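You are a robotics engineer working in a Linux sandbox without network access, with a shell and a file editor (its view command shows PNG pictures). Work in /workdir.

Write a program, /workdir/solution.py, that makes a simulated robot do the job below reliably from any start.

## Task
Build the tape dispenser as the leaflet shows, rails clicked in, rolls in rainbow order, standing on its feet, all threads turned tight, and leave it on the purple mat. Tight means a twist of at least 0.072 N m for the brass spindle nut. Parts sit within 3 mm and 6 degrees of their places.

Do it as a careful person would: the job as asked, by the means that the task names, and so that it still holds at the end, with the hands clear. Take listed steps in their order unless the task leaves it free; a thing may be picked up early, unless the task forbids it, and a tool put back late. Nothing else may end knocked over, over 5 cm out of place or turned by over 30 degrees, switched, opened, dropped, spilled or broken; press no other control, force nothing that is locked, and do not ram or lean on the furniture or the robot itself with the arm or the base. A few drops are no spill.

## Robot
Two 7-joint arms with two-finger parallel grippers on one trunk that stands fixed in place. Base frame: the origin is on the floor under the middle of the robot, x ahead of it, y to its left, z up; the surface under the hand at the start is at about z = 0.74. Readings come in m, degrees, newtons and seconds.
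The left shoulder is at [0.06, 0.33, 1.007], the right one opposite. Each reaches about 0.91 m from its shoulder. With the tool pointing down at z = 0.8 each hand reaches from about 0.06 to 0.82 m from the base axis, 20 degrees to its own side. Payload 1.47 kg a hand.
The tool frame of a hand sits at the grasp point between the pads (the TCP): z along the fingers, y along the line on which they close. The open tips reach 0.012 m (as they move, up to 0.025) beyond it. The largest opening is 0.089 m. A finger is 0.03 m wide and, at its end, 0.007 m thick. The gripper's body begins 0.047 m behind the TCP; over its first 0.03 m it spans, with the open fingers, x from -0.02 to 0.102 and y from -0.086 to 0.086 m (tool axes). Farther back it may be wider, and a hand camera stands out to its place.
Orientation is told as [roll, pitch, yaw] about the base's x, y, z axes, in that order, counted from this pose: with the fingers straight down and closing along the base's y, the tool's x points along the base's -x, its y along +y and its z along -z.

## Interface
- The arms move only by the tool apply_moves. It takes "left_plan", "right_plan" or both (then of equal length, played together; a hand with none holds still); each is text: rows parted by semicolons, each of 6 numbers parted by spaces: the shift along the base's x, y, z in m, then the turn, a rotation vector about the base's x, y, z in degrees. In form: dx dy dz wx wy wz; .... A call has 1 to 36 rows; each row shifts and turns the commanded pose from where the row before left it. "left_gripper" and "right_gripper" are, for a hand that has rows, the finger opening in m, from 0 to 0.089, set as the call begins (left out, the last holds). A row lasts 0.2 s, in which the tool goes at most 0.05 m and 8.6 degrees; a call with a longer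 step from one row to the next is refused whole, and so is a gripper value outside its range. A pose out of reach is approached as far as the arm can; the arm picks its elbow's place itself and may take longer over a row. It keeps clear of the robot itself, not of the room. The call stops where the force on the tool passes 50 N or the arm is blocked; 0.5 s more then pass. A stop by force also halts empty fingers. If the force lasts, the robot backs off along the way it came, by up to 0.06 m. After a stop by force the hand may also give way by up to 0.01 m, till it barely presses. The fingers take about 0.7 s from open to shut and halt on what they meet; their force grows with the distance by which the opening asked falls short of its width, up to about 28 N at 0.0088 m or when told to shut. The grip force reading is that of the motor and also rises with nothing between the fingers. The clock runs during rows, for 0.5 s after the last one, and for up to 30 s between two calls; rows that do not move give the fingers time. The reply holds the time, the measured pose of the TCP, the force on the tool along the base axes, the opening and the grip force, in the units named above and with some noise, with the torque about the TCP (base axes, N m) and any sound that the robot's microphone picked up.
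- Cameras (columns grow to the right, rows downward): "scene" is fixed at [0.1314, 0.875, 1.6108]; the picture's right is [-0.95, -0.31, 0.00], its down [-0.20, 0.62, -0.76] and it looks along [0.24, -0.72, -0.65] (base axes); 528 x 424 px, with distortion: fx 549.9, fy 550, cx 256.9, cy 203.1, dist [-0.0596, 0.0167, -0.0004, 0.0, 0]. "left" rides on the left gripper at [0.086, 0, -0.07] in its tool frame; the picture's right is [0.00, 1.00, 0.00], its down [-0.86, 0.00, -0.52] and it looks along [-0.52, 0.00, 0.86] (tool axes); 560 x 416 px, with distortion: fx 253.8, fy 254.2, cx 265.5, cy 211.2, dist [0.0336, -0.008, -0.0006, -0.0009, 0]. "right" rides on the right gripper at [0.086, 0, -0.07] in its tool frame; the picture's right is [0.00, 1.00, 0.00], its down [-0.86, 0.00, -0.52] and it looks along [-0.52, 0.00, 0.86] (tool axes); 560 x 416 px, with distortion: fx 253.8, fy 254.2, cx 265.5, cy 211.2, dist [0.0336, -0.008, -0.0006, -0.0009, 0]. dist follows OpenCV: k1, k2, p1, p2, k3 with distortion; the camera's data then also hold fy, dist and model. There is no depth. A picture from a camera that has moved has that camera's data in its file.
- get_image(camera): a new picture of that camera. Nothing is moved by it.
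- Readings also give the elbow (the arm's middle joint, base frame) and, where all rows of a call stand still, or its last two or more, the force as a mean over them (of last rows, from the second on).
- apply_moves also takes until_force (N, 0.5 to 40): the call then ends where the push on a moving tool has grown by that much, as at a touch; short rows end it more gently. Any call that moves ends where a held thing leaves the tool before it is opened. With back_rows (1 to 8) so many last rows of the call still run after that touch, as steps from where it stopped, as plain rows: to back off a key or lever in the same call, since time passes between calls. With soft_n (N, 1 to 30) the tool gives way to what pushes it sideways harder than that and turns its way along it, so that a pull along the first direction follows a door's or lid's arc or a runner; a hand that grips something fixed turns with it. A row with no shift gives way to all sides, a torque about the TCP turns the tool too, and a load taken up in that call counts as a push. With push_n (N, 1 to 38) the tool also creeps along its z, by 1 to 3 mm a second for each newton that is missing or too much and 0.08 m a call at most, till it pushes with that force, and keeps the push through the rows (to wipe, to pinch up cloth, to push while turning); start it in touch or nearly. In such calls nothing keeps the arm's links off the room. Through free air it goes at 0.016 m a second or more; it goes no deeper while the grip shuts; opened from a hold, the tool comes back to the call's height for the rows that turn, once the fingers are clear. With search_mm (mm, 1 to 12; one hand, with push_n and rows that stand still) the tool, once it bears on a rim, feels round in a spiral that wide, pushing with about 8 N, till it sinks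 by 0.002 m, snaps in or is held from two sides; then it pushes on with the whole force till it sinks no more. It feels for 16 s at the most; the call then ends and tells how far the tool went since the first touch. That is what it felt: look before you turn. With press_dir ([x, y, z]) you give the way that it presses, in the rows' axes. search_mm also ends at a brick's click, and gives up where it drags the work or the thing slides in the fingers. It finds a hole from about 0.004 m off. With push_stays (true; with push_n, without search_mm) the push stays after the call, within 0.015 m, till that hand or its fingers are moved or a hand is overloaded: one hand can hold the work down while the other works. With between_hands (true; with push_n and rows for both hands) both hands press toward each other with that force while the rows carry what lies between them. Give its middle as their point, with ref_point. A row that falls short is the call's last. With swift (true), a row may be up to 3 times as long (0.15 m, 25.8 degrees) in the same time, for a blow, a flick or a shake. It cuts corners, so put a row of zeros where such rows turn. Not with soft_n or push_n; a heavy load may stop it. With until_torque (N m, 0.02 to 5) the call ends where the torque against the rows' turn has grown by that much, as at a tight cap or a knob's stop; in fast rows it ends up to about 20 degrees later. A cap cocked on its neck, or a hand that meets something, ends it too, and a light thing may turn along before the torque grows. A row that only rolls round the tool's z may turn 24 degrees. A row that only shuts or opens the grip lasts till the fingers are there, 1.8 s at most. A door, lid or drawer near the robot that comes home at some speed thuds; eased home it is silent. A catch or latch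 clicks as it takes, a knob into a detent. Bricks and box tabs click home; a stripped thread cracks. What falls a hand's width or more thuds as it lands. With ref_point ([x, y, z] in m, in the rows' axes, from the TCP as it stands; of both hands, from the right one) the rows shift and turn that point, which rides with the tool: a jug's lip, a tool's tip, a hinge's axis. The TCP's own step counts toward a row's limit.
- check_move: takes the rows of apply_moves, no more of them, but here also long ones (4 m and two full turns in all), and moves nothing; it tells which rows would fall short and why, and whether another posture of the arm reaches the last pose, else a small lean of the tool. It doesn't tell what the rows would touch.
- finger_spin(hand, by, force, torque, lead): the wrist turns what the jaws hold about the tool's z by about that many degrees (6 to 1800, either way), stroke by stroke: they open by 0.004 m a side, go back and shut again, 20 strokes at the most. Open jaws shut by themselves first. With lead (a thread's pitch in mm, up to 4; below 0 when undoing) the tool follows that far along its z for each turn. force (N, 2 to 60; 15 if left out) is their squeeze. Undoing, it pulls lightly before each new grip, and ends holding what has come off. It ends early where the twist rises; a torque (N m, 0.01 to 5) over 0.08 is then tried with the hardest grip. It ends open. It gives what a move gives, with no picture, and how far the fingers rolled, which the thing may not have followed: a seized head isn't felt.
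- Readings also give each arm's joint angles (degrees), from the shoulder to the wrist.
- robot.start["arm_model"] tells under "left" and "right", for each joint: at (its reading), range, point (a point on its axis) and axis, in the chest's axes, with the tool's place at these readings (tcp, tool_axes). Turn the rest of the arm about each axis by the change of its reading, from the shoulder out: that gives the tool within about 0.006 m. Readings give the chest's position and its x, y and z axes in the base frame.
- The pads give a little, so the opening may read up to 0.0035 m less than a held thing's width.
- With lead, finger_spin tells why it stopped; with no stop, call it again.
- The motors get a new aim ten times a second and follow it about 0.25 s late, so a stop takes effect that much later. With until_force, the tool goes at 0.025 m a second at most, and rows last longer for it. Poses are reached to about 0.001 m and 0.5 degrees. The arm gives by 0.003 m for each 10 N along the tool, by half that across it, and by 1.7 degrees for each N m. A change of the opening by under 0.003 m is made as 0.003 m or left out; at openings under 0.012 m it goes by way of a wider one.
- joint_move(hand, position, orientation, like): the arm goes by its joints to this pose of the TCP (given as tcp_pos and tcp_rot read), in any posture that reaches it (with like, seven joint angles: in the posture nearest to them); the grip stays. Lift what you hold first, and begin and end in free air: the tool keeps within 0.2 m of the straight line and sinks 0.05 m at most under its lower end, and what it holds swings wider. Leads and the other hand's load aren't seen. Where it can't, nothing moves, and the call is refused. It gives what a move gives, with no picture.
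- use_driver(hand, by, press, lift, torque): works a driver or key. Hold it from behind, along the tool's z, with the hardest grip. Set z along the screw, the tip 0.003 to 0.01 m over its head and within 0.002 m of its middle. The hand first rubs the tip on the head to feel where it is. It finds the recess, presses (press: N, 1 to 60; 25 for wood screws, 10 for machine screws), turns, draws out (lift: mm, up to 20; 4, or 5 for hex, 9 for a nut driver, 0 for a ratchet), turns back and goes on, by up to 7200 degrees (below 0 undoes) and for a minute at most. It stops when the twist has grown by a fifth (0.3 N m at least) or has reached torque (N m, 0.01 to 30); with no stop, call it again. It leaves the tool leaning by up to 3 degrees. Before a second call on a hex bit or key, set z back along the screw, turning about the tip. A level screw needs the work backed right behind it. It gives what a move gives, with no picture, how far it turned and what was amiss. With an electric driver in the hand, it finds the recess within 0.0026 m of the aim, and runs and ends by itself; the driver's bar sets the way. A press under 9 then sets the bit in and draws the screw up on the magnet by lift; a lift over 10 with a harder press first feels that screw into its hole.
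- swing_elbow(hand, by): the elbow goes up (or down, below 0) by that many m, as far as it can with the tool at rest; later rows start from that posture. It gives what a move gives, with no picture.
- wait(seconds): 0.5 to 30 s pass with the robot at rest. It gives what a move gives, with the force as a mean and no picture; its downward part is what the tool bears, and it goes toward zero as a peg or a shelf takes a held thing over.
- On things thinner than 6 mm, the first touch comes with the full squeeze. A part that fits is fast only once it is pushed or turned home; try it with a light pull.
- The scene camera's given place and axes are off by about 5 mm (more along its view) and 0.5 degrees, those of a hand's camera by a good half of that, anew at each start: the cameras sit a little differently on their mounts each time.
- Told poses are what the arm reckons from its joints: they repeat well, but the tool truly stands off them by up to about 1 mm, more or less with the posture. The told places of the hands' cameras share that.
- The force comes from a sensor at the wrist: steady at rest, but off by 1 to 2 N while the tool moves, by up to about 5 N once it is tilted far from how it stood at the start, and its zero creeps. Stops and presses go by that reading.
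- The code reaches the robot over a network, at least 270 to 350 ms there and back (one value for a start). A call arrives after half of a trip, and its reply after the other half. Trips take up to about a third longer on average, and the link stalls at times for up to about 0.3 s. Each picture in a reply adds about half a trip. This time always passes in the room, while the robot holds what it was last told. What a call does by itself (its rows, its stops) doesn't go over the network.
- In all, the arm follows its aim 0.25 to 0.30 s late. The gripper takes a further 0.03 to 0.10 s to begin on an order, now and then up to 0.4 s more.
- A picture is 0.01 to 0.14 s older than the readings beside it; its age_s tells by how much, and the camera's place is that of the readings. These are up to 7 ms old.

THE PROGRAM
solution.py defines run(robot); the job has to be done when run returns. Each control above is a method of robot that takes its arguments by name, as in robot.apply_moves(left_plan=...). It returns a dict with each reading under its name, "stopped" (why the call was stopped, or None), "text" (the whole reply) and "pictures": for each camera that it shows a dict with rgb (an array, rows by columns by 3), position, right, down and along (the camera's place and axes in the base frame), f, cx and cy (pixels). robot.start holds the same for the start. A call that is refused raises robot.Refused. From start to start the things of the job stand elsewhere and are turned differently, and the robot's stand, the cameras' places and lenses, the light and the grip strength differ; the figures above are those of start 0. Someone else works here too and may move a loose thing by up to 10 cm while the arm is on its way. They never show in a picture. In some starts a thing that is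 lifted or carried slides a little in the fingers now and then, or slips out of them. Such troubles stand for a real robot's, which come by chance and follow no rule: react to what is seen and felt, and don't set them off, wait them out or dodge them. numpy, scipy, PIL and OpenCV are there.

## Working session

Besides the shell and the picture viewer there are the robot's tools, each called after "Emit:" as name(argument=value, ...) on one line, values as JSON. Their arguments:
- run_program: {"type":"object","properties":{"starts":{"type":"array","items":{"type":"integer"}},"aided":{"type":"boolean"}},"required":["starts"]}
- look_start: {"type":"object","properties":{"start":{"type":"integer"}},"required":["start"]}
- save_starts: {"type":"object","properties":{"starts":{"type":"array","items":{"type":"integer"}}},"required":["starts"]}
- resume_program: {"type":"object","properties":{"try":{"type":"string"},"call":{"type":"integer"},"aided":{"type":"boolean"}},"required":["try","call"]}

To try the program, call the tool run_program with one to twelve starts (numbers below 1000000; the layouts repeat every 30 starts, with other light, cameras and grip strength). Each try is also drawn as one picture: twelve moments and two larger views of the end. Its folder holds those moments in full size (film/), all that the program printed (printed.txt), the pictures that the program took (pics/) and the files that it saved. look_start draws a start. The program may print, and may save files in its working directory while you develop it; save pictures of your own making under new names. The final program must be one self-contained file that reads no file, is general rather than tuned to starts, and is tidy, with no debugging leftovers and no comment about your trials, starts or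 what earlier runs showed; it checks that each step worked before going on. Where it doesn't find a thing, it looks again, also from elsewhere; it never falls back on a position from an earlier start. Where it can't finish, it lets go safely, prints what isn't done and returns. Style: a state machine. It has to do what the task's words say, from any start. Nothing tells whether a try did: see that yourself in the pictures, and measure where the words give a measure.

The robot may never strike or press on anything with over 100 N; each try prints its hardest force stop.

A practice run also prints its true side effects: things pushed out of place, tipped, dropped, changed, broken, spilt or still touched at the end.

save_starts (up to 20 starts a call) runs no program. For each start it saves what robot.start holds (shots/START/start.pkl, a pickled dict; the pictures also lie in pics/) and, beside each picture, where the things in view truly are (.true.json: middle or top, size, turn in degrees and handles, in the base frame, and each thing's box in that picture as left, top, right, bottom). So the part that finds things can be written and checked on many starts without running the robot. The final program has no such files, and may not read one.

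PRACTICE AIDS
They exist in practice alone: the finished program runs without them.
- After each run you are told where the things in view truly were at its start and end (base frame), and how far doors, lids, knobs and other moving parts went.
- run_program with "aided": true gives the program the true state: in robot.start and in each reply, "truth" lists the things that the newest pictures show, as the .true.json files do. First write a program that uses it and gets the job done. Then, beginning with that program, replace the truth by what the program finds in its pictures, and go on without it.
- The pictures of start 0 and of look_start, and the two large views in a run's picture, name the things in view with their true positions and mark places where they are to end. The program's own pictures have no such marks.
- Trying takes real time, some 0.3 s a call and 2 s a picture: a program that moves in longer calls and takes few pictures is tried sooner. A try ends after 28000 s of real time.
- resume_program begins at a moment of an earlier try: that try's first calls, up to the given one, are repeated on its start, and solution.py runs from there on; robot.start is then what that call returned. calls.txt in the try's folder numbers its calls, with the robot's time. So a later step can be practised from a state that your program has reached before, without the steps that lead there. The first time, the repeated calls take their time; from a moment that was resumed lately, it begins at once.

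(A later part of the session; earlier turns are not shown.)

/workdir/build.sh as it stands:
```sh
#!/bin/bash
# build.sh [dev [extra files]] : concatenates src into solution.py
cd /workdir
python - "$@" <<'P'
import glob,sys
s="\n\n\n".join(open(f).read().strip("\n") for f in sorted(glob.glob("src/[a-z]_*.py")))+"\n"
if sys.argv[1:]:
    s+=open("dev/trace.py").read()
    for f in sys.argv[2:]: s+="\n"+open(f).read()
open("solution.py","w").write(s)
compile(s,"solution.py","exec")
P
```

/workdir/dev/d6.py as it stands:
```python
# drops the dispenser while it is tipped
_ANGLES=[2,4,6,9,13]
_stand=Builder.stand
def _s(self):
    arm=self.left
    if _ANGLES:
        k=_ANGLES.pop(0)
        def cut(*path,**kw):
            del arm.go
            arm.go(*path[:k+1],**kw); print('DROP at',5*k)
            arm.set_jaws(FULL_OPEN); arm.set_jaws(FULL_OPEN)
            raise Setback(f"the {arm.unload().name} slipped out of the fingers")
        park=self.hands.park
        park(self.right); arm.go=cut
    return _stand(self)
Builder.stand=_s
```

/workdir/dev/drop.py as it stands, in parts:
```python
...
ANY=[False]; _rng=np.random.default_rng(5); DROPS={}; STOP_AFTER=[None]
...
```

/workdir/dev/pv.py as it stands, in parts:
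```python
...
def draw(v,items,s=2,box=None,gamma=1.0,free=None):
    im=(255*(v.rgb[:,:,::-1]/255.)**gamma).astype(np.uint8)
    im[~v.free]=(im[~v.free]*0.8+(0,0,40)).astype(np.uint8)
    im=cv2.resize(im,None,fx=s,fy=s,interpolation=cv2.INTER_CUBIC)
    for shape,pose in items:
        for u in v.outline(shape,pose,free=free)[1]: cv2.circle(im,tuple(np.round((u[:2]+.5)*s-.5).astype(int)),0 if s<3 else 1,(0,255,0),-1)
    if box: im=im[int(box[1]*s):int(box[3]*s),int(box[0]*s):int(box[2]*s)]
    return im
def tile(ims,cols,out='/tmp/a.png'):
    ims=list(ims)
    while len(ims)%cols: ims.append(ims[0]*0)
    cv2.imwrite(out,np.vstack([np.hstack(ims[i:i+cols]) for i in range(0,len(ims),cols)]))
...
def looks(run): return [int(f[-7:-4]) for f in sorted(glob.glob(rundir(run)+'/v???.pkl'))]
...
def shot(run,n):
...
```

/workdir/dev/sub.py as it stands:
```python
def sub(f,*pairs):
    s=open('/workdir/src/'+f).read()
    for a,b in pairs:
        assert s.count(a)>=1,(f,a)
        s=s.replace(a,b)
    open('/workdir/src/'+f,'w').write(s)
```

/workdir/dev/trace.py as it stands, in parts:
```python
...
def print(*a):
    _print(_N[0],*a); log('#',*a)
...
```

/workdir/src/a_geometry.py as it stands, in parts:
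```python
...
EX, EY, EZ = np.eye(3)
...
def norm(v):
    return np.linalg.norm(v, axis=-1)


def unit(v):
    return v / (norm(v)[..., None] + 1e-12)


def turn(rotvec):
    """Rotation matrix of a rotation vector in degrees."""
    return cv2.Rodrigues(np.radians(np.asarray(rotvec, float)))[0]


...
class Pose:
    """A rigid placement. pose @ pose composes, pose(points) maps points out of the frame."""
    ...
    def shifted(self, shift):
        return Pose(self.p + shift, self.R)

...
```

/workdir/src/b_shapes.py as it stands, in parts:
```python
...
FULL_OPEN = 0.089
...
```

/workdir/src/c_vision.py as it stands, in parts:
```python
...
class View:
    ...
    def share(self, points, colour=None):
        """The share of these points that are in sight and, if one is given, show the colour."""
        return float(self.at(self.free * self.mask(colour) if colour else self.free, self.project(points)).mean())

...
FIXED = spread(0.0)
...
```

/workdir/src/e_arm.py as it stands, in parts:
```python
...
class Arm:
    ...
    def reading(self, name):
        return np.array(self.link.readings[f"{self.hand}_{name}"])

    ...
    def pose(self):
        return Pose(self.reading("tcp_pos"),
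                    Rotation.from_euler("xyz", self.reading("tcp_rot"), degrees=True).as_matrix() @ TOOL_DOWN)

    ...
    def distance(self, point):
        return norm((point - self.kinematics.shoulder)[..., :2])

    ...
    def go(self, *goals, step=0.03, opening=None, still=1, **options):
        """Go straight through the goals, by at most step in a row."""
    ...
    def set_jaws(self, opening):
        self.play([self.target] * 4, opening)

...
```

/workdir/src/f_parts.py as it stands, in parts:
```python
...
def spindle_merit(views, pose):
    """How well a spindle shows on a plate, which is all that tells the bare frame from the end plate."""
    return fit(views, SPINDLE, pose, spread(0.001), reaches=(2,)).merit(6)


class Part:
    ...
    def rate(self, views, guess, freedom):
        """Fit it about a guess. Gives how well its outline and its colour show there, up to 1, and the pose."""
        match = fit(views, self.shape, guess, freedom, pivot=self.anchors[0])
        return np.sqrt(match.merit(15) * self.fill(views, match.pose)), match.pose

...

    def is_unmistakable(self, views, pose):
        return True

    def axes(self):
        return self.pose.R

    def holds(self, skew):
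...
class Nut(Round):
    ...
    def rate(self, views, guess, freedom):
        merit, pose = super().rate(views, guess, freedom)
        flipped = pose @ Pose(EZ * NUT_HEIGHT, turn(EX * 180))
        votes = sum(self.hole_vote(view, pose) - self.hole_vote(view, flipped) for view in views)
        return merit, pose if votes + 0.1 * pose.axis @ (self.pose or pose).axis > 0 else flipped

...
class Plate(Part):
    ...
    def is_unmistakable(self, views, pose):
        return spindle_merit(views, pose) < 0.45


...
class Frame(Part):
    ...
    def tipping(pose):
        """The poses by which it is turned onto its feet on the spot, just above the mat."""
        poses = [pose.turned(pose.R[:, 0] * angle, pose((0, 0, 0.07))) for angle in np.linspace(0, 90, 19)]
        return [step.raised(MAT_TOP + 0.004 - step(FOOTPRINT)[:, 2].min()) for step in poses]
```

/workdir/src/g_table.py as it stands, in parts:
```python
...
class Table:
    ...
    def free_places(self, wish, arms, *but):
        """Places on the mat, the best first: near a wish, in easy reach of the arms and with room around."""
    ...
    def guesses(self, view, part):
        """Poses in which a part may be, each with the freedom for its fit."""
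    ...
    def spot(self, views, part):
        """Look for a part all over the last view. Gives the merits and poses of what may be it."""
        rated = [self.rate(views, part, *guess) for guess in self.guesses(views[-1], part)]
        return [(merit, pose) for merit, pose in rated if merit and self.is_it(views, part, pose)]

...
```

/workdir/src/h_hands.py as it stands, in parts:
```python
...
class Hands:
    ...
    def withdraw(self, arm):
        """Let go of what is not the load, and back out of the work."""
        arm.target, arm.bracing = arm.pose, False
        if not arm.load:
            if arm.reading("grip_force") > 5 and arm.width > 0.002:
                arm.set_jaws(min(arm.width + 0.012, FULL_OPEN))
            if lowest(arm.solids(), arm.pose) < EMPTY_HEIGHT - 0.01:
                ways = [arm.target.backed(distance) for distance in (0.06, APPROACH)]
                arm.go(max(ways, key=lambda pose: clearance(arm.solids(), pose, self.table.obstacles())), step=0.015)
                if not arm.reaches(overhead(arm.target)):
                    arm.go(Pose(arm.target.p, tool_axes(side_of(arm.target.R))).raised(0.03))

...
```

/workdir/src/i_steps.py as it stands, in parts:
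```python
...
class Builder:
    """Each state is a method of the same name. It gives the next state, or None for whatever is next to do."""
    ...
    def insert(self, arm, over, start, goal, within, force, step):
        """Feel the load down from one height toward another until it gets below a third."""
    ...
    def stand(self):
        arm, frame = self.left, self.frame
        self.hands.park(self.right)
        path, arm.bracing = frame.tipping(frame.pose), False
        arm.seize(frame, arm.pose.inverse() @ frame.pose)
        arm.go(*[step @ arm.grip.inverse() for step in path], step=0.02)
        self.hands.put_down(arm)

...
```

Emit:
resume_program(try="033_start61", call=268)

```text
start 61: the program ran to its end; ended at 1035 s after 119 calls; force stops 0; side effects: none; picture: runs/035_start61/film.png
truly, at the start (base frame, m): purple mat top [0.419, -0.203, 0.752], turned -90.0 degrees; dispenser frame middle [0.464, -0.206, 0.822], turned -90.0 degrees; red washi roll middle [0.424, -0.068, 0.759], turned 90.0 degrees; orange washi roll middle [0.509, 0.072, 0.759], turned 90.0 degrees; yellow washi roll middle [0.424, 0.072, 0.759], turned 90.0 degrees; green washi roll middle [0.509, -0.068, 0.759], turned 90.0 degrees; teal washi roll middle [0.509, 0.002, 0.759], turned 90.0 degrees; blue washi roll middle [0.423, 0.142, 0.759], turned 90.0 degrees; purple washi roll middle [0.508, 0.142, 0.759], turned 90.0 degrees; end plate middle [0.415, -0.386, 0.758], turned -90.0 degrees; tape rail middle [0.535, -0.425, 0.819], turned 90.0 degrees; tape rail middle [0.535, -0.481, 0.819], turned 90.0 degrees; brass spindle nut middle [0.425, -0.503, 0.759], turned 90.0 degrees; black washi roll middle [0.424, 0.002, 0.759], turned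 90.0 degrees; purple project board middle [0.419, -0.203, 0.764], turned -90.0 degrees; dispenser leaflet middle [0.757, -0.121, 0.873], turned -90.0 degrees
truly, at the end (base frame, m): purple mat top [0.419, -0.203, 0.752], turned -90.0 degrees; dispenser frame middle [0.45, 0.099, 0.779], turned -71.0 degrees; red washi roll middle [0.401, 0.103, 0.775], turned 86.0 degrees; orange washi roll middle [0.416, 0.101, 0.775], turned 87.0 degrees; yellow washi roll middle [0.432, 0.1, 0.775], turned 87.0 degrees; green washi roll middle [0.446, 0.099, 0.775], turned 86.0 degrees; teal washi roll middle [0.461, 0.098, 0.775], turned 86.0 degrees; blue washi roll middle [0.476, 0.096, 0.774], turned 89.0 degrees; purple washi roll middle [0.491, 0.095, 0.775], turned -96.0 degrees; end plate middle [0.505, 0.095, 0.779], turned 28.0 degrees; tape rail middle [0.444, 0.066, 0.791], turned 86.0 degrees; tape rail middle [0.449, 0.132, 0.791], turned 86.0 degrees; brass spindle nut middle [0.518, 0.093, 0.776], turned 86.0 degrees; purple project board middle [0.419, -0.203, 0.764], turned -90.0 degrees; letter b peg middle [0.528, -0.763, 0.764], turned -180.0 degrees; letter e peg middle [0.57, -0.742, 0.764], turned 0.0 degrees
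268 The first rail is on.
268 The second rail is on.
268 The red roll is on.
268 The orange roll is on.
268 The yellow roll is on.
268 The green roll is on.
268 The teal roll is on.
268 The blue roll is on.
268 The purple roll is on.
268 The end plate is on.
268 The nut is on.
270 DROP at 10
272 Setback: the frame slipped out of the fingers.
311 Setback: the frame is nowhere to be seen.
344 Setback: the frame is nowhere to be seen.
376 Setback: the frame is nowhere to be seen.
387 Done: the dispenser stands on its feet on the mat.
```

View /workdir/runs/035_start61/film.png

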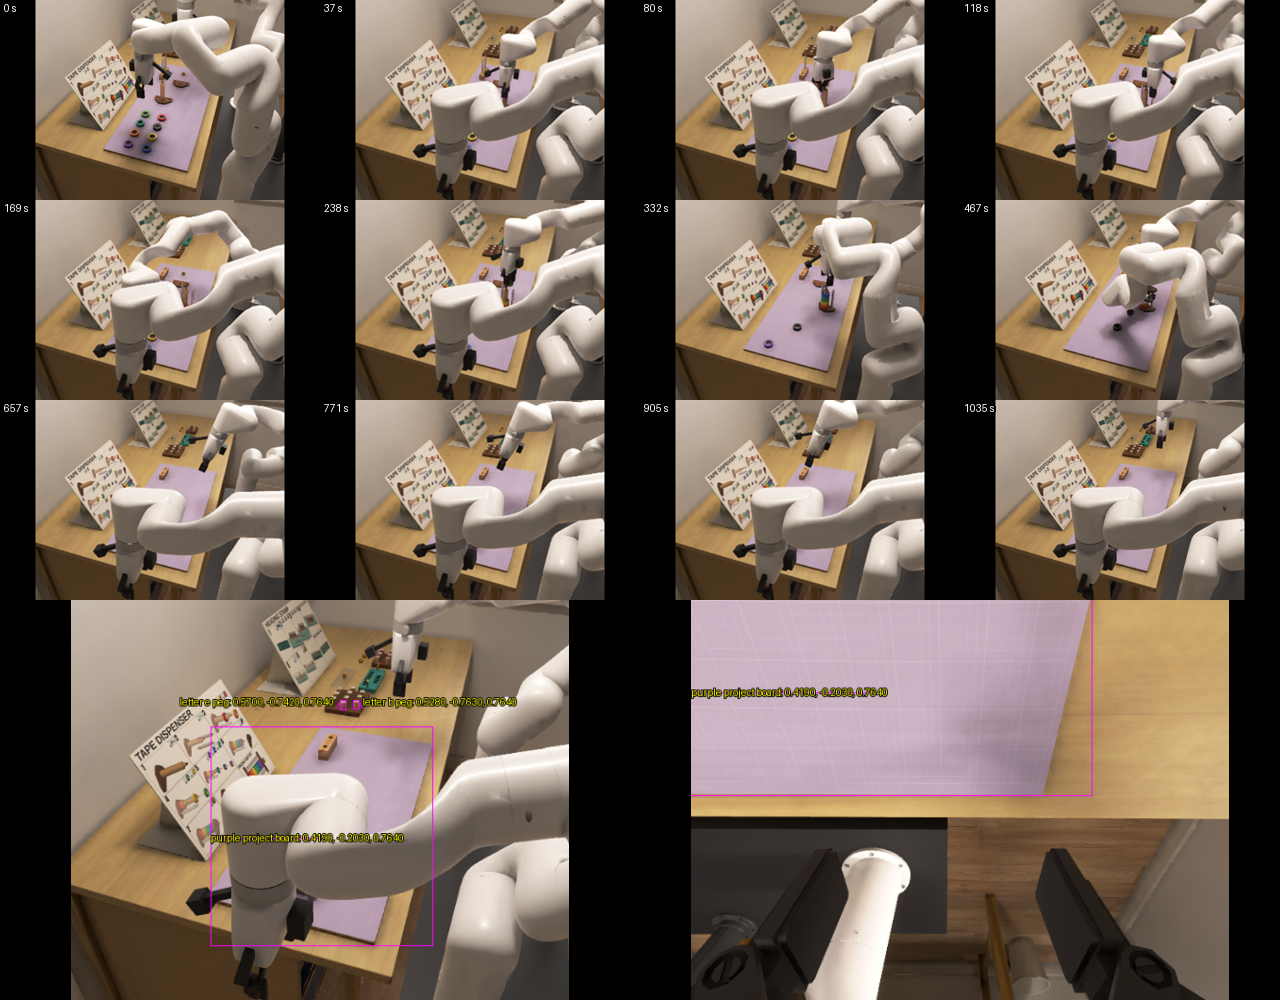

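```bash
cd /workdir && sed 's/ q \[[^]]*\]//' runs/035_start61/trace.txt | sed -n '12,40p' | cut -c1-220; tail -12 runs/035_start61/trace.txt | cut -c1-150
```

```text
269 t634 apply r 22 {} [0.3299, -0.4628, 0.9996] [0.2, 0.2, 179.6] F [-0.3, -0.2, 0.2] T [0.02, -0.06, -0.03] w 0.0336 0.1  
== STAND after call 269 t634 cpu 1
270 t635 apply l 4 {} [0.336, -0.1891, 0.8505] [-0.3, -57.5, -116.1] F [0.7, -1.1, -2.9] T [0.01, 0.08, -0.15] w 0.0768 28.0  
# DROP at 10
271 t637 apply l 4 {'left_gripper': 0.089} [0.336, -0.1888, 0.8515] [0.2, -57.2, -116.5] F [2.0, -0.9, -0.1] T [0.04, 0.14, -0.18] w 0.0888 0.5  
272 t639 apply l 4 {'left_gripper': 0.089} [0.3359, -0.1888, 0.8514] [0.2, -57.2, -116.5] F [1.8, -0.9, -0.2] T [0.05, 0.13, -0.18] w 0.0888 0.5  
# Setback: the frame slipped out of the fingers.
== RECOVER after call 272 t639 cpu 1
273 t641 apply l 5 {} [0.3579, -0.1441, 0.8829] [0.2, -57.1, -116.5] F [0.9, -1.0, -2.9] T [0.02, 0.1, -0.16] w 0.0888 0.0  
== SURVEY after call 273 t641 cpu 1
274 t646 apply l 22 {} [0.3294, 0.461, 1.0002] [0.0, 0.1, -179.9] F [0.2, -1.3, -0.1] T [0.2, 0.03, 0.0] w 0.0884 0.1  
275 t650 apply r 12 {'right_gripper': 0.089} [0.3583, -0.1828, 1.0206] [-0.2, 16.7, -179.9] F [0.0, -0.1, 0.1] T [0.02, -0.02, -0.05] w 0.0888 0.0  
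276 LOOK right None 
   settle frame False    
277 t657 apply r 5 {'right_gripper': 0.089} [0.2647, -0.1937, 1.0199] [-0.3, 16.9, -179.9] F [0.1, -0.2, 0.4] T [0.03, 0.01, -0.04] w 0.0888 0.0  
278 LOOK right None 
   settle frame False    
279 t662 apply r 12 {'right_gripper': 0.089} [0.3348, -0.1145, 1.0208] [-0.1, 16.8, -109.8] F [-0.3, -0.3, 0.1] T [0.06, -0.06, -0.05] w 0.0888 0.0  
280 LOOK right None 
   settle frame False    
281 t670 apply r 20 {'right_gripper': 0.089} [0.3253, -0.2098, 1.0206] [-0.1, 16.9, 110.0] F [-0.1, -0.1, 0.2] T [-0.01, -0.03, -0.01] w 0.0888 0.0  
282 LOOK right None 
   settle frame False    
283 t675 apply r 12 {'right_gripper': 0.089} [0.4237, -0.1579, 1.0198] [-0.4, 16.9, 179.9] F [-0.1, -0.1, 0.2] T [0.02, -0.02, -0.04] w 0.0888 0.0  
284 LOOK right None 
   settle frame False    
285 t687 apply r 13 {} [0.3285, -0.4631, 1.0008] [-0.2, 0.0, -179.9] F [-0.4, 0.0, 0.3] T [-0.02, -0.07, -0.02] w 0.0888 0.0  
286 t693 apply l 23 {'left_gripper': 0.089} [0.1956, -0.1951, 1.02] [-0.1, 17.1, -179.9] F [0.7, -1.2, -0.2] T [0.17, 0.09, 0.07] w 0.0884 0.1  
287 LOOK left None 
381 t1008 apply r 12 {'right_gripper': 0.089} [0.3421, -0.1118, 1.02] [0.0, 16.9, -109.9] F [0.0, 0.2, 0.4] T [-0.02, -0.03, -0.06] w 0.0888 0.1 q [34
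382 LOOK right None 
   settle frame False    
383 t1016 apply r 20 {'right_gripper': 0.089} [0.3077, -0.1981, 1.0203] [-0.4, 16.7, 110.1] F [0.1, 0.6, 0.6] T [-0.08, 0.01, -0.06] w 0.0888 0.0 q [-
384 LOOK right None 
   settle frame False    
385 t1022 apply r 12 {'right_gripper': 0.089} [0.438, -0.1602, 1.0202] [-0.3, 17.0, 179.8] F [0.0, 0.4, 0.7] T [-0.05, 0.0, -0.09] w 0.0888 0.0 q [6, 
386 LOOK right None 
   settle frame True 0.69 0.69  [0.3783 0.098  0.782 ] 
== INSPECT after call 386 t1022 cpu 148
387 t1035 apply r 13 {} [0.3286, -0.4609, 1.0005] [-0.4, -0.2, -180.0] F [0.0, 0.3, 0.5] T [-0.04, -0.03, -0.05] w 0.0888 0.0 q [-6, -37, -16, 142, -9
# Done: the dispenser stands on its feet on the mat.
```

```bash
cd /workdir && cat > /tmp/t.py <<'E'
exec(open('/workdir/dev/pv.py').read())
L=looks('035'); print(L)
tile([draw(shot('035',n),[],1) for n in (L[0],L[8],L[9],L[-1])],2)
E
python /tmp/t.py
```

```text
[276, 278, 280, 282, 284, 287, 289, 292, 294, 296, 298, 301, 304, 307, 311, 313, 315, 317, 319, 321, 323, 326, 328, 330, 332, 335, 338, 341, 344, 346, 348, 350, 352, 354, 356, 358, 360, 362, 364, 367, 370, 373, 376, 378, 380, 382, 384, 386]
```

View /tmp/a.png

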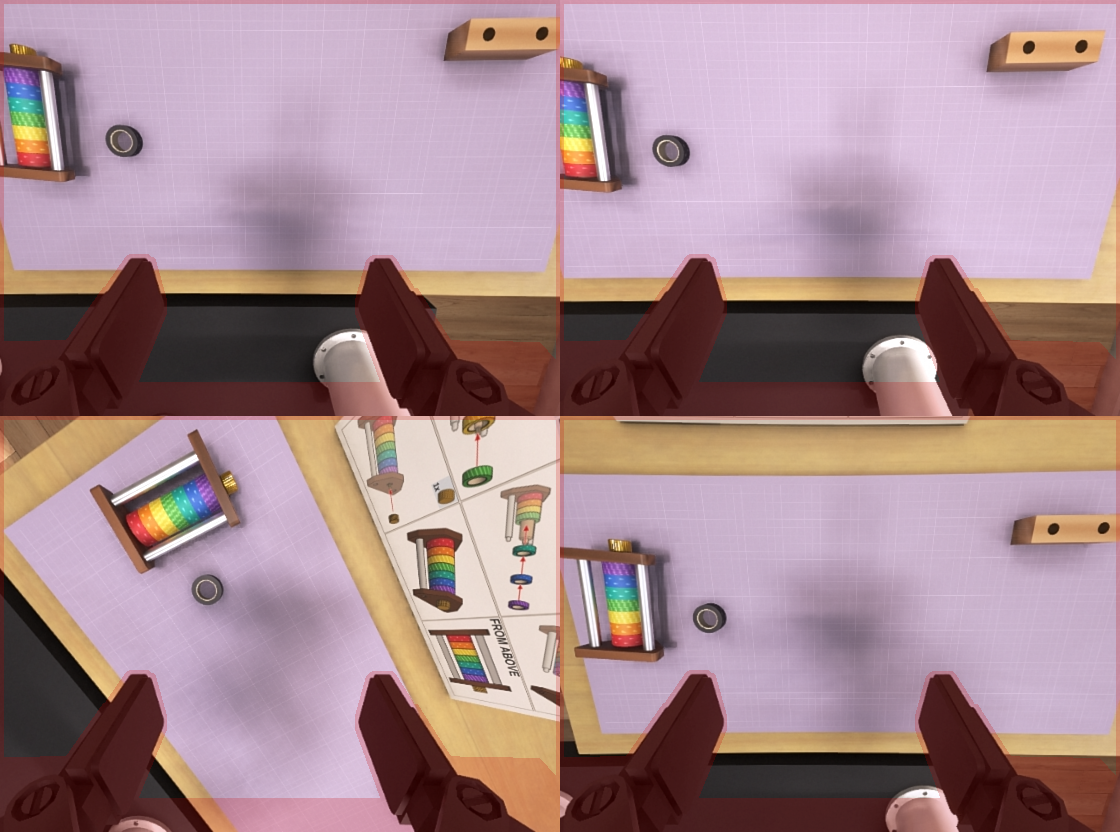

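```bash
cd /workdir && for d in runs/03[34]*; do grep -B1 "== INSPECT" $d/trace.txt | head -1 | cut -c1-50; done; cat > /tmp/t.py <<'E'
exec(open('/workdir/dev/pv.py').read())
LEAST_MERIT=0.3
for n in looks('035')[::2]+[386]:
    v=shot('035',n); t=v.table; t.frame.pose=None
    r=sorted([(m,p) for m,p in t.spot([v],t.frame)],key=lambda e:-e[0])[:1]
    print(n,[(round(m,2),round(p.tilt),round(v.share(p(t.frame.points)),2)) for m,p in r])
E
python /tmp/t.py
```

```text
   settle frame True 0.95 0.95 0.90  [ 0.4312 -0.1
   settle frame True 0.94 0.94 0.93  [ 0.3683 -0.1
   settle frame True 0.98 0.98 0.92  [ 0.488  -0.0
   settle frame True 0.90 0.89 0.85  [ 0.4381 -0.0
   settle frame True 0.85 0.85 0.83  [0.4495 0.057
   settle frame True 0.83 0.83 0.81  [0.4412 0.029
   settle frame True 0.82 0.81 0.76  [ 0.4877 -0.0
   settle frame True 0.84 0.84 0.84  [ 0.4596 -0.0
   settle frame True 0.96 0.96 0.92  [0.5464 0.056
   settle frame True 0.82 0.82 0.79  [0.4872 0.036
   settle frame True 0.98 0.98 0.91  [ 0.3515 -0.1
   settle frame True 0.83 0.83 0.81  [ 0.4915 -0.0
   settle frame True 0.99 0.99 0.94  [ 0.5004 -0.0
   settle frame True 0.92 0.93 0.89  [ 0.4628 -0.0
276 [(0.5, 90, 0.8)]
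280 []
284 [(0.6, 90, 1.0)]
289 [(0.48, 90, 1.0)]
294 [(0.44, 90, 0.63)]
298 []
304 []
311 []
315 []
319 []
323 [(0.49, 90, 1.0)]
328 [(0.43, 90, 0.54)]
332 []
338 []
344 []
348 []
352 []
356 [(0.42, 90, 1.0)]
360 [(0.48, 90, 0.83)]
364 []
370 []
376 []
380 []
384 []
386 [(0.69, 90, 1.0)]
```

```bash
cd /workdir && python - <<'E'
import sys; sys.path.insert(0,'dev')
from sub import sub
sub('f_parts.py',('''    def is_unmistakable(self, views, pose):
        return bool(self.loose) or spindle_merit(views, pose) > 0.65
''','''    def is_unmistakable(self, views, pose):
        """Bare, it is like the end plate. On its feet, it is like itself on its back."""
        if pose.tilt > 45:
            return self.rate(views, pose, FIXED)[0] > 0.76
        return bool(self.loose) or spindle_merit(views, pose) > 0.65
'''))
sub('h_hands.py',('''        arm.target, arm.bracing = arm.pose, False
        if not arm.load:
            if arm.reading("grip_force") > 5 and arm.width > 0.002:
''','''        under_plate = arm.bracing and arm.pose.tilt < 140
        arm.target, arm.bracing = arm.pose, False
        if not arm.load:
            if under_plate:
                arm.set_jaws(FULL_OPEN)
                arm.go(arm.target.shifted(-0.03 * unit(arm.target.axis * (1, 1, 0))), step=0.01, still=0)
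            elif arm.reading("grip_force") > 5 and arm.width > 0.002:
'''))
sub('i_steps.py',('''        path, arm.bracing = frame.tipping(frame.pose), False
        arm.seize''','''        path = frame.tipping(frame.pose)
        arm.seize'''))
E
cat > /tmp/t.py <<'E'
exec(open('/workdir/dev/pv.py').read())
for d in sorted(glob.glob('/workdir/runs/03[345]*')):
    r=os.path.basename(d); v=shot(r,looks(r)[-1]); t=v.table; t.frame.pose=None
    g=[t.rate([v],t.frame,*x) for x in t.guesses(v,t.frame)]
    print(r,[(round(m,2),round(t.frame.rate([v],p,FIXED)[0],2)) for m,p in g if m], bool(t.spot([v],t.frame)))
E
python /tmp/t.py
```

```text
033_start60 [(0.95, 0.96), (0.95, 0.96), (0.9, 0.96), (0.9, 0.96)] True
033_start61 [(0.94, 0.95), (0.94, 0.95), (0.92, 0.95), (0.93, 0.95)] True
033_start62 [(0.98, 0.98), (0.98, 0.98), (0.92, 0.98), (0.91, 0.98)] True
033_start63 [(0.9, 0.9), (0.89, 0.9), (0.85, 0.89)] True
033_start64 [(0.85, 0.86), (0.85, 0.86), (0.83, 0.87)] True
033_start65 [(0.83, 0.83), (0.83, 0.83), (0.81, 0.84), (0.81, 0.84)] True
034_start66 [(0.82, 0.82), (0.81, 0.82), (0.76, 0.82), (0.76, 0.81)] True
034_start67 [(0.84, 0.85), (0.84, 0.85), (0.82, 0.84), (0.84, 0.84)] True
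034_start68 [(0.96, 0.96), (0.96, 0.96), (0.92, 0.96), (0.92, 0.96)] True
034_start69 [(0.82, 0.82), (0.82, 0.82), (0.79, 0.82)] True
034_start70 [(0.98, 0.98), (0.98, 0.98), (0.91, 0.98)] True
034_start71 [(0.83, 0.83), (0.83, 0.83), (0.8, 0.84), (0.81, 0.83)] True
034_start72 [(0.99, 0.99), (0.99, 0.99), (0.94, 0.99), (0.94, 0.99)] True
034_start73 [(0.92, 0.93), (0.93, 0.93), (0.89, 0.93), (0.88, 0.93)] True
035_start61 [(0.69, 0.69), (0.69, 0.69)] False
```

```bash
cd /workdir && ./build.sh dev dev/_state.py dev/d6.py
```

```text
(no output)
```

Emit:
resume_program(try="033_start61", call=268)

```text
start 61: the program ran to its end; ended at 750 s after 43 calls; force stops 0; side effects: none; picture: runs/036_start61/film.png
truly, at the start (base frame, m): purple mat top [0.419, -0.203, 0.752], turned -90.0 degrees; dispenser frame middle [0.464, -0.206, 0.822], turned -90.0 degrees; red washi roll middle [0.424, -0.068, 0.759], turned 90.0 degrees; orange washi roll middle [0.509, 0.072, 0.759], turned 90.0 degrees; yellow washi roll middle [0.424, 0.072, 0.759], turned 90.0 degrees; green washi roll middle [0.509, -0.068, 0.759], turned 90.0 degrees; teal washi roll middle [0.509, 0.002, 0.759], turned 90.0 degrees; blue washi roll middle [0.423, 0.142, 0.759], turned 90.0 degrees; purple washi roll middle [0.508, 0.142, 0.759], turned 90.0 degrees; end plate middle [0.415, -0.386, 0.758], turned -90.0 degrees; tape rail middle [0.535, -0.425, 0.819], turned 90.0 degrees; tape rail middle [0.535, -0.481, 0.819], turned 90.0 degrees; brass spindle nut middle [0.425, -0.503, 0.759], turned 90.0 degrees; black washi roll middle [0.424, 0.002, 0.759], turned 90.0 degrees; purple project board middle [0.419, -0.203, 0.764], turned -90.0 degrees; dispenser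 leaflet middle [0.757, -0.121, 0.873], turned -90.0 degrees
truly, at the end (base frame, m): purple mat top [0.419, -0.203, 0.752], turned -90.0 degrees; dispenser frame middle [0.319, -0.215, 0.779], turned 7.0 degrees; red washi roll middle [0.339, -0.171, 0.781], turned 156.0 degrees; orange washi roll middle [0.332, -0.185, 0.781], turned 156.0 degrees; yellow washi roll middle [0.326, -0.199, 0.781], turned 157.0 degrees; green washi roll middle [0.32, -0.212, 0.781], turned 155.0 degrees; teal washi roll middle [0.314, -0.226, 0.781], turned 156.0 degrees; blue washi roll middle [0.307, -0.24, 0.781], turned -174.0 degrees; purple washi roll middle [0.301, -0.253, 0.781], turned -26.0 degrees; end plate middle [0.295, -0.265, 0.779], turned 73.0 degrees; tape rail middle [0.35, -0.226, 0.767], turned 155.0 degrees; tape rail middle [0.29, -0.198, 0.767], turned 155.0 degrees; brass spindle nut middle [0.29, -0.277, 0.782], turned 155.0 degrees; purple project board middle [0.419, -0.203, 0.764], turned -90.0 degrees; letter b peg middle [0.528, -0.763, 0.764], turned -180.0 degrees; letter e peg middle [0.57, -0.742, 0.764], turned 0.0 degrees
268 The first rail is on.
268 The second rail is on.
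268 The red roll is on.
268 The orange roll is on.
268 The yellow roll is on.
268 The green roll is on.
268 The teal roll is on.
268 The blue roll is on.
268 The purple roll is on.
268 The end plate is on.
268 The nut is on.
270 DROP at 10
272 Setback: the frame slipped out of the fingers.
287 DROP at 20
289 Setback: the frame slipped out of the fingers.
304 DROP at 30
306 Setback: the frame slipped out of the fingers.
311 Done: the dispenser stands on its feet on the mat.
```

```bash
cd /workdir && cat > dev/d7.py <<'E'
# carries the bare frame back and forth, letting go on purpose now and then
_MOVES=[None,0.5,None,0.8,None,None,0.3,None]
_wp=Builder.well_placed
def _w(self):
    if not _MOVES and self.frame.pose: raise _Stop
    return False
Builder.well_placed=_w
def _place(self):
    here=self.frame.pose or self.frame.last_seen
    pts=[p for p in self.table.free_places(here.p,[self.right],self.frame)[:700] if 0.11<norm(p-here.p)<0.2 and self.right.distance(p)<0.6]
    return Pose(pts[0],turn(EZ*(here.yaw+(25 if len(_MOVES)%2 else -25))))
Builder.work_place=_place
_mf=Builder.move_frame
def _m(self):
    f=_MOVES.pop(0) if _MOVES else None
    DROPS['frame']=[f]; ANY[0]=True
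    return _mf(self)
Builder.move_frame=_m
def plan(rng): pass
E
./build.sh dev dev/drop.py dev/d7.py
```

```text
(no output)
```

Emit:
run_program(starts=[67,72])

```text
start 67: the program ran to its end; ended at 172 s after 94 calls; force stops 0; side effects: none; picture: runs/037_start67/film.png
truly, at the start (base frame, m): purple mat top [0.478, -0.099, 0.752], turned -91.0 degrees; dispenser frame middle [0.523, -0.103, 0.822], turned -91.0 degrees; red washi roll middle [0.485, 0.035, 0.759], turned 89.0 degrees; orange washi roll middle [0.573, 0.174, 0.759], turned 89.0 degrees; yellow washi roll middle [0.488, 0.175, 0.759], turned 89.0 degrees; green washi roll middle [0.57, 0.034, 0.759], turned 89.0 degrees; teal washi roll middle [0.572, 0.104, 0.759], turned 89.0 degrees; blue washi roll middle [0.49, 0.245, 0.759], turned 89.0 degrees; purple washi roll middle [0.575, 0.244, 0.759], turned 89.0 degrees; end plate middle [0.469, -0.282, 0.758], turned -91.0 degrees; tape rail middle [0.588, -0.324, 0.819], turned 89.0 degrees; tape rail middle [0.587, -0.38, 0.819], turned 89.0 degrees; brass spindle nut middle [0.477, -0.399, 0.759], turned 89.0 degrees; black washi roll middle [0.487, 0.105, 0.759], turned 89.0 degrees; dispenser leaflet middle [0.811, -0.196, 0.873], turned -83.0 degrees; purple project board middle [0.478, -0.099, 0.764], turned -91.0 degrees
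truly, at the end (base frame, m): purple mat top [0.478, -0.099, 0.752], turned -91.0 degrees; dispenser frame middle [0.518, -0.114, 0.822], turned -91.0 degrees; red washi roll middle [0.485, 0.035, 0.759], turned 89.0 degrees; orange washi roll middle [0.573, 0.174, 0.759], turned 89.0 degrees; yellow washi roll middle [0.488, 0.175, 0.759], turned 89.0 degrees; green washi roll middle [0.57, 0.034, 0.759], turned 89.0 degrees; teal washi roll middle [0.572, 0.104, 0.759], turned 89.0 degrees; blue washi roll middle [0.49, 0.245, 0.759], turned 89.0 degrees; purple washi roll middle [0.575, 0.244, 0.759], turned 89.0 degrees; end plate middle [0.469, -0.282, 0.758], turned -91.0 degrees; tape rail middle [0.588, -0.324, 0.819], turned 89.0 degrees; tape rail middle [0.587, -0.38, 0.819], turned 89.0 degrees; brass spindle nut middle [0.477, -0.399, 0.759], turned 89.0 degrees; purple project board middle [0.478, -0.099, 0.764], turned -91.0 degrees; dispenser leaflet middle [0.811, -0.196, 0.873], turned -83.0 degrees; black washi roll middle [0.487, 0.105, 0.759], turned 89.0 degrees
28 DROP frame 0.50 [ 0.4768 -0.1127  0.7595]
31 Setback: the right hand did not get through.
45 DROP frame 0.80 [ 0.4082 -0.1141  0.7602]
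85 DROP frame 0.30 [ 0.4322 -0.1121  0.7617]
88 Setback: the right hand did not get through.

start 72: the program ran to its end; ended at 175 s after 94 calls; force stops 0; side effects: none; picture: runs/037_start72/film.png
truly, at the start (base frame, m): purple mat top [0.566, -0.092, 0.752], turned -91.0 degrees; dispenser frame middle [0.611, -0.096, 0.822], turned -91.0 degrees; red washi roll middle [0.573, 0.043, 0.759], turned 89.0 degrees; orange washi roll middle [0.661, 0.181, 0.759], turned 89.0 degrees; yellow washi roll middle [0.576, 0.183, 0.759], turned 89.0 degrees; green washi roll middle [0.658, 0.041, 0.759], turned 89.0 degrees; teal washi roll middle [0.66, 0.111, 0.759], turned 89.0 degrees; blue washi roll middle [0.578, 0.253, 0.759], turned 89.0 degrees; purple washi roll middle [0.663, 0.251, 0.759], turned 89.0 degrees; end plate middle [0.557, -0.275, 0.758], turned -91.0 degrees; tape rail middle [0.676, -0.316, 0.819], turned 89.0 degrees; tape rail middle [0.675, -0.372, 0.819], turned 89.0 degrees; brass spindle nut middle [0.564, -0.392, 0.759], turned 89.0 degrees; black washi roll middle [0.575, 0.113, 0.759], turned 89.0 degrees; purple project board middle [0.566, -0.092, 0.764], turned -91.0 degrees
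truly, at the end (base frame, m): purple mat top [0.566, -0.092, 0.752], turned -91.0 degrees; dispenser frame middle [0.62, -0.143, 0.822], turned -94.0 degrees; red washi roll middle [0.573, 0.043, 0.759], turned 89.0 degrees; orange washi roll middle [0.661, 0.181, 0.759], turned 89.0 degrees; yellow washi roll middle [0.576, 0.183, 0.759], turned 89.0 degrees; green washi roll middle [0.658, 0.041, 0.759], turned 89.0 degrees; teal washi roll middle [0.66, 0.111, 0.759], turned 89.0 degrees; blue washi roll middle [0.578, 0.253, 0.759], turned 89.0 degrees; purple washi roll middle [0.663, 0.251, 0.759], turned 89.0 degrees; end plate middle [0.557, -0.275, 0.758], turned -91.0 degrees; tape rail middle [0.676, -0.316, 0.819], turned 89.0 degrees; tape rail middle [0.675, -0.372, 0.819], turned 89.0 degrees; brass spindle nut middle [0.564, -0.392, 0.759], turned 89.0 degrees; purple project board middle [0.566, -0.092, 0.764], turned -91.0 degrees; dispenser leaflet middle [0.886, -0.139, 0.873], turned -92.0 degrees; black washi roll middle [0.575, 0.113, 0.759], turned 89.0 degrees
28 DROP frame 0.50 [ 0.567  -0.1081  0.76  ]
31 Setback: the right hand did not get through.
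45 DROP frame 0.80 [ 0.4962 -0.1248  0.76  ]
85 DROP frame 0.30 [ 0.5333 -0.1242  0.7616]
88 Setback: the right hand did not get through.
```

```bash
cd /workdir && cp -r src old/src_038 && ./build.sh dev
```

```text
(no output)
```

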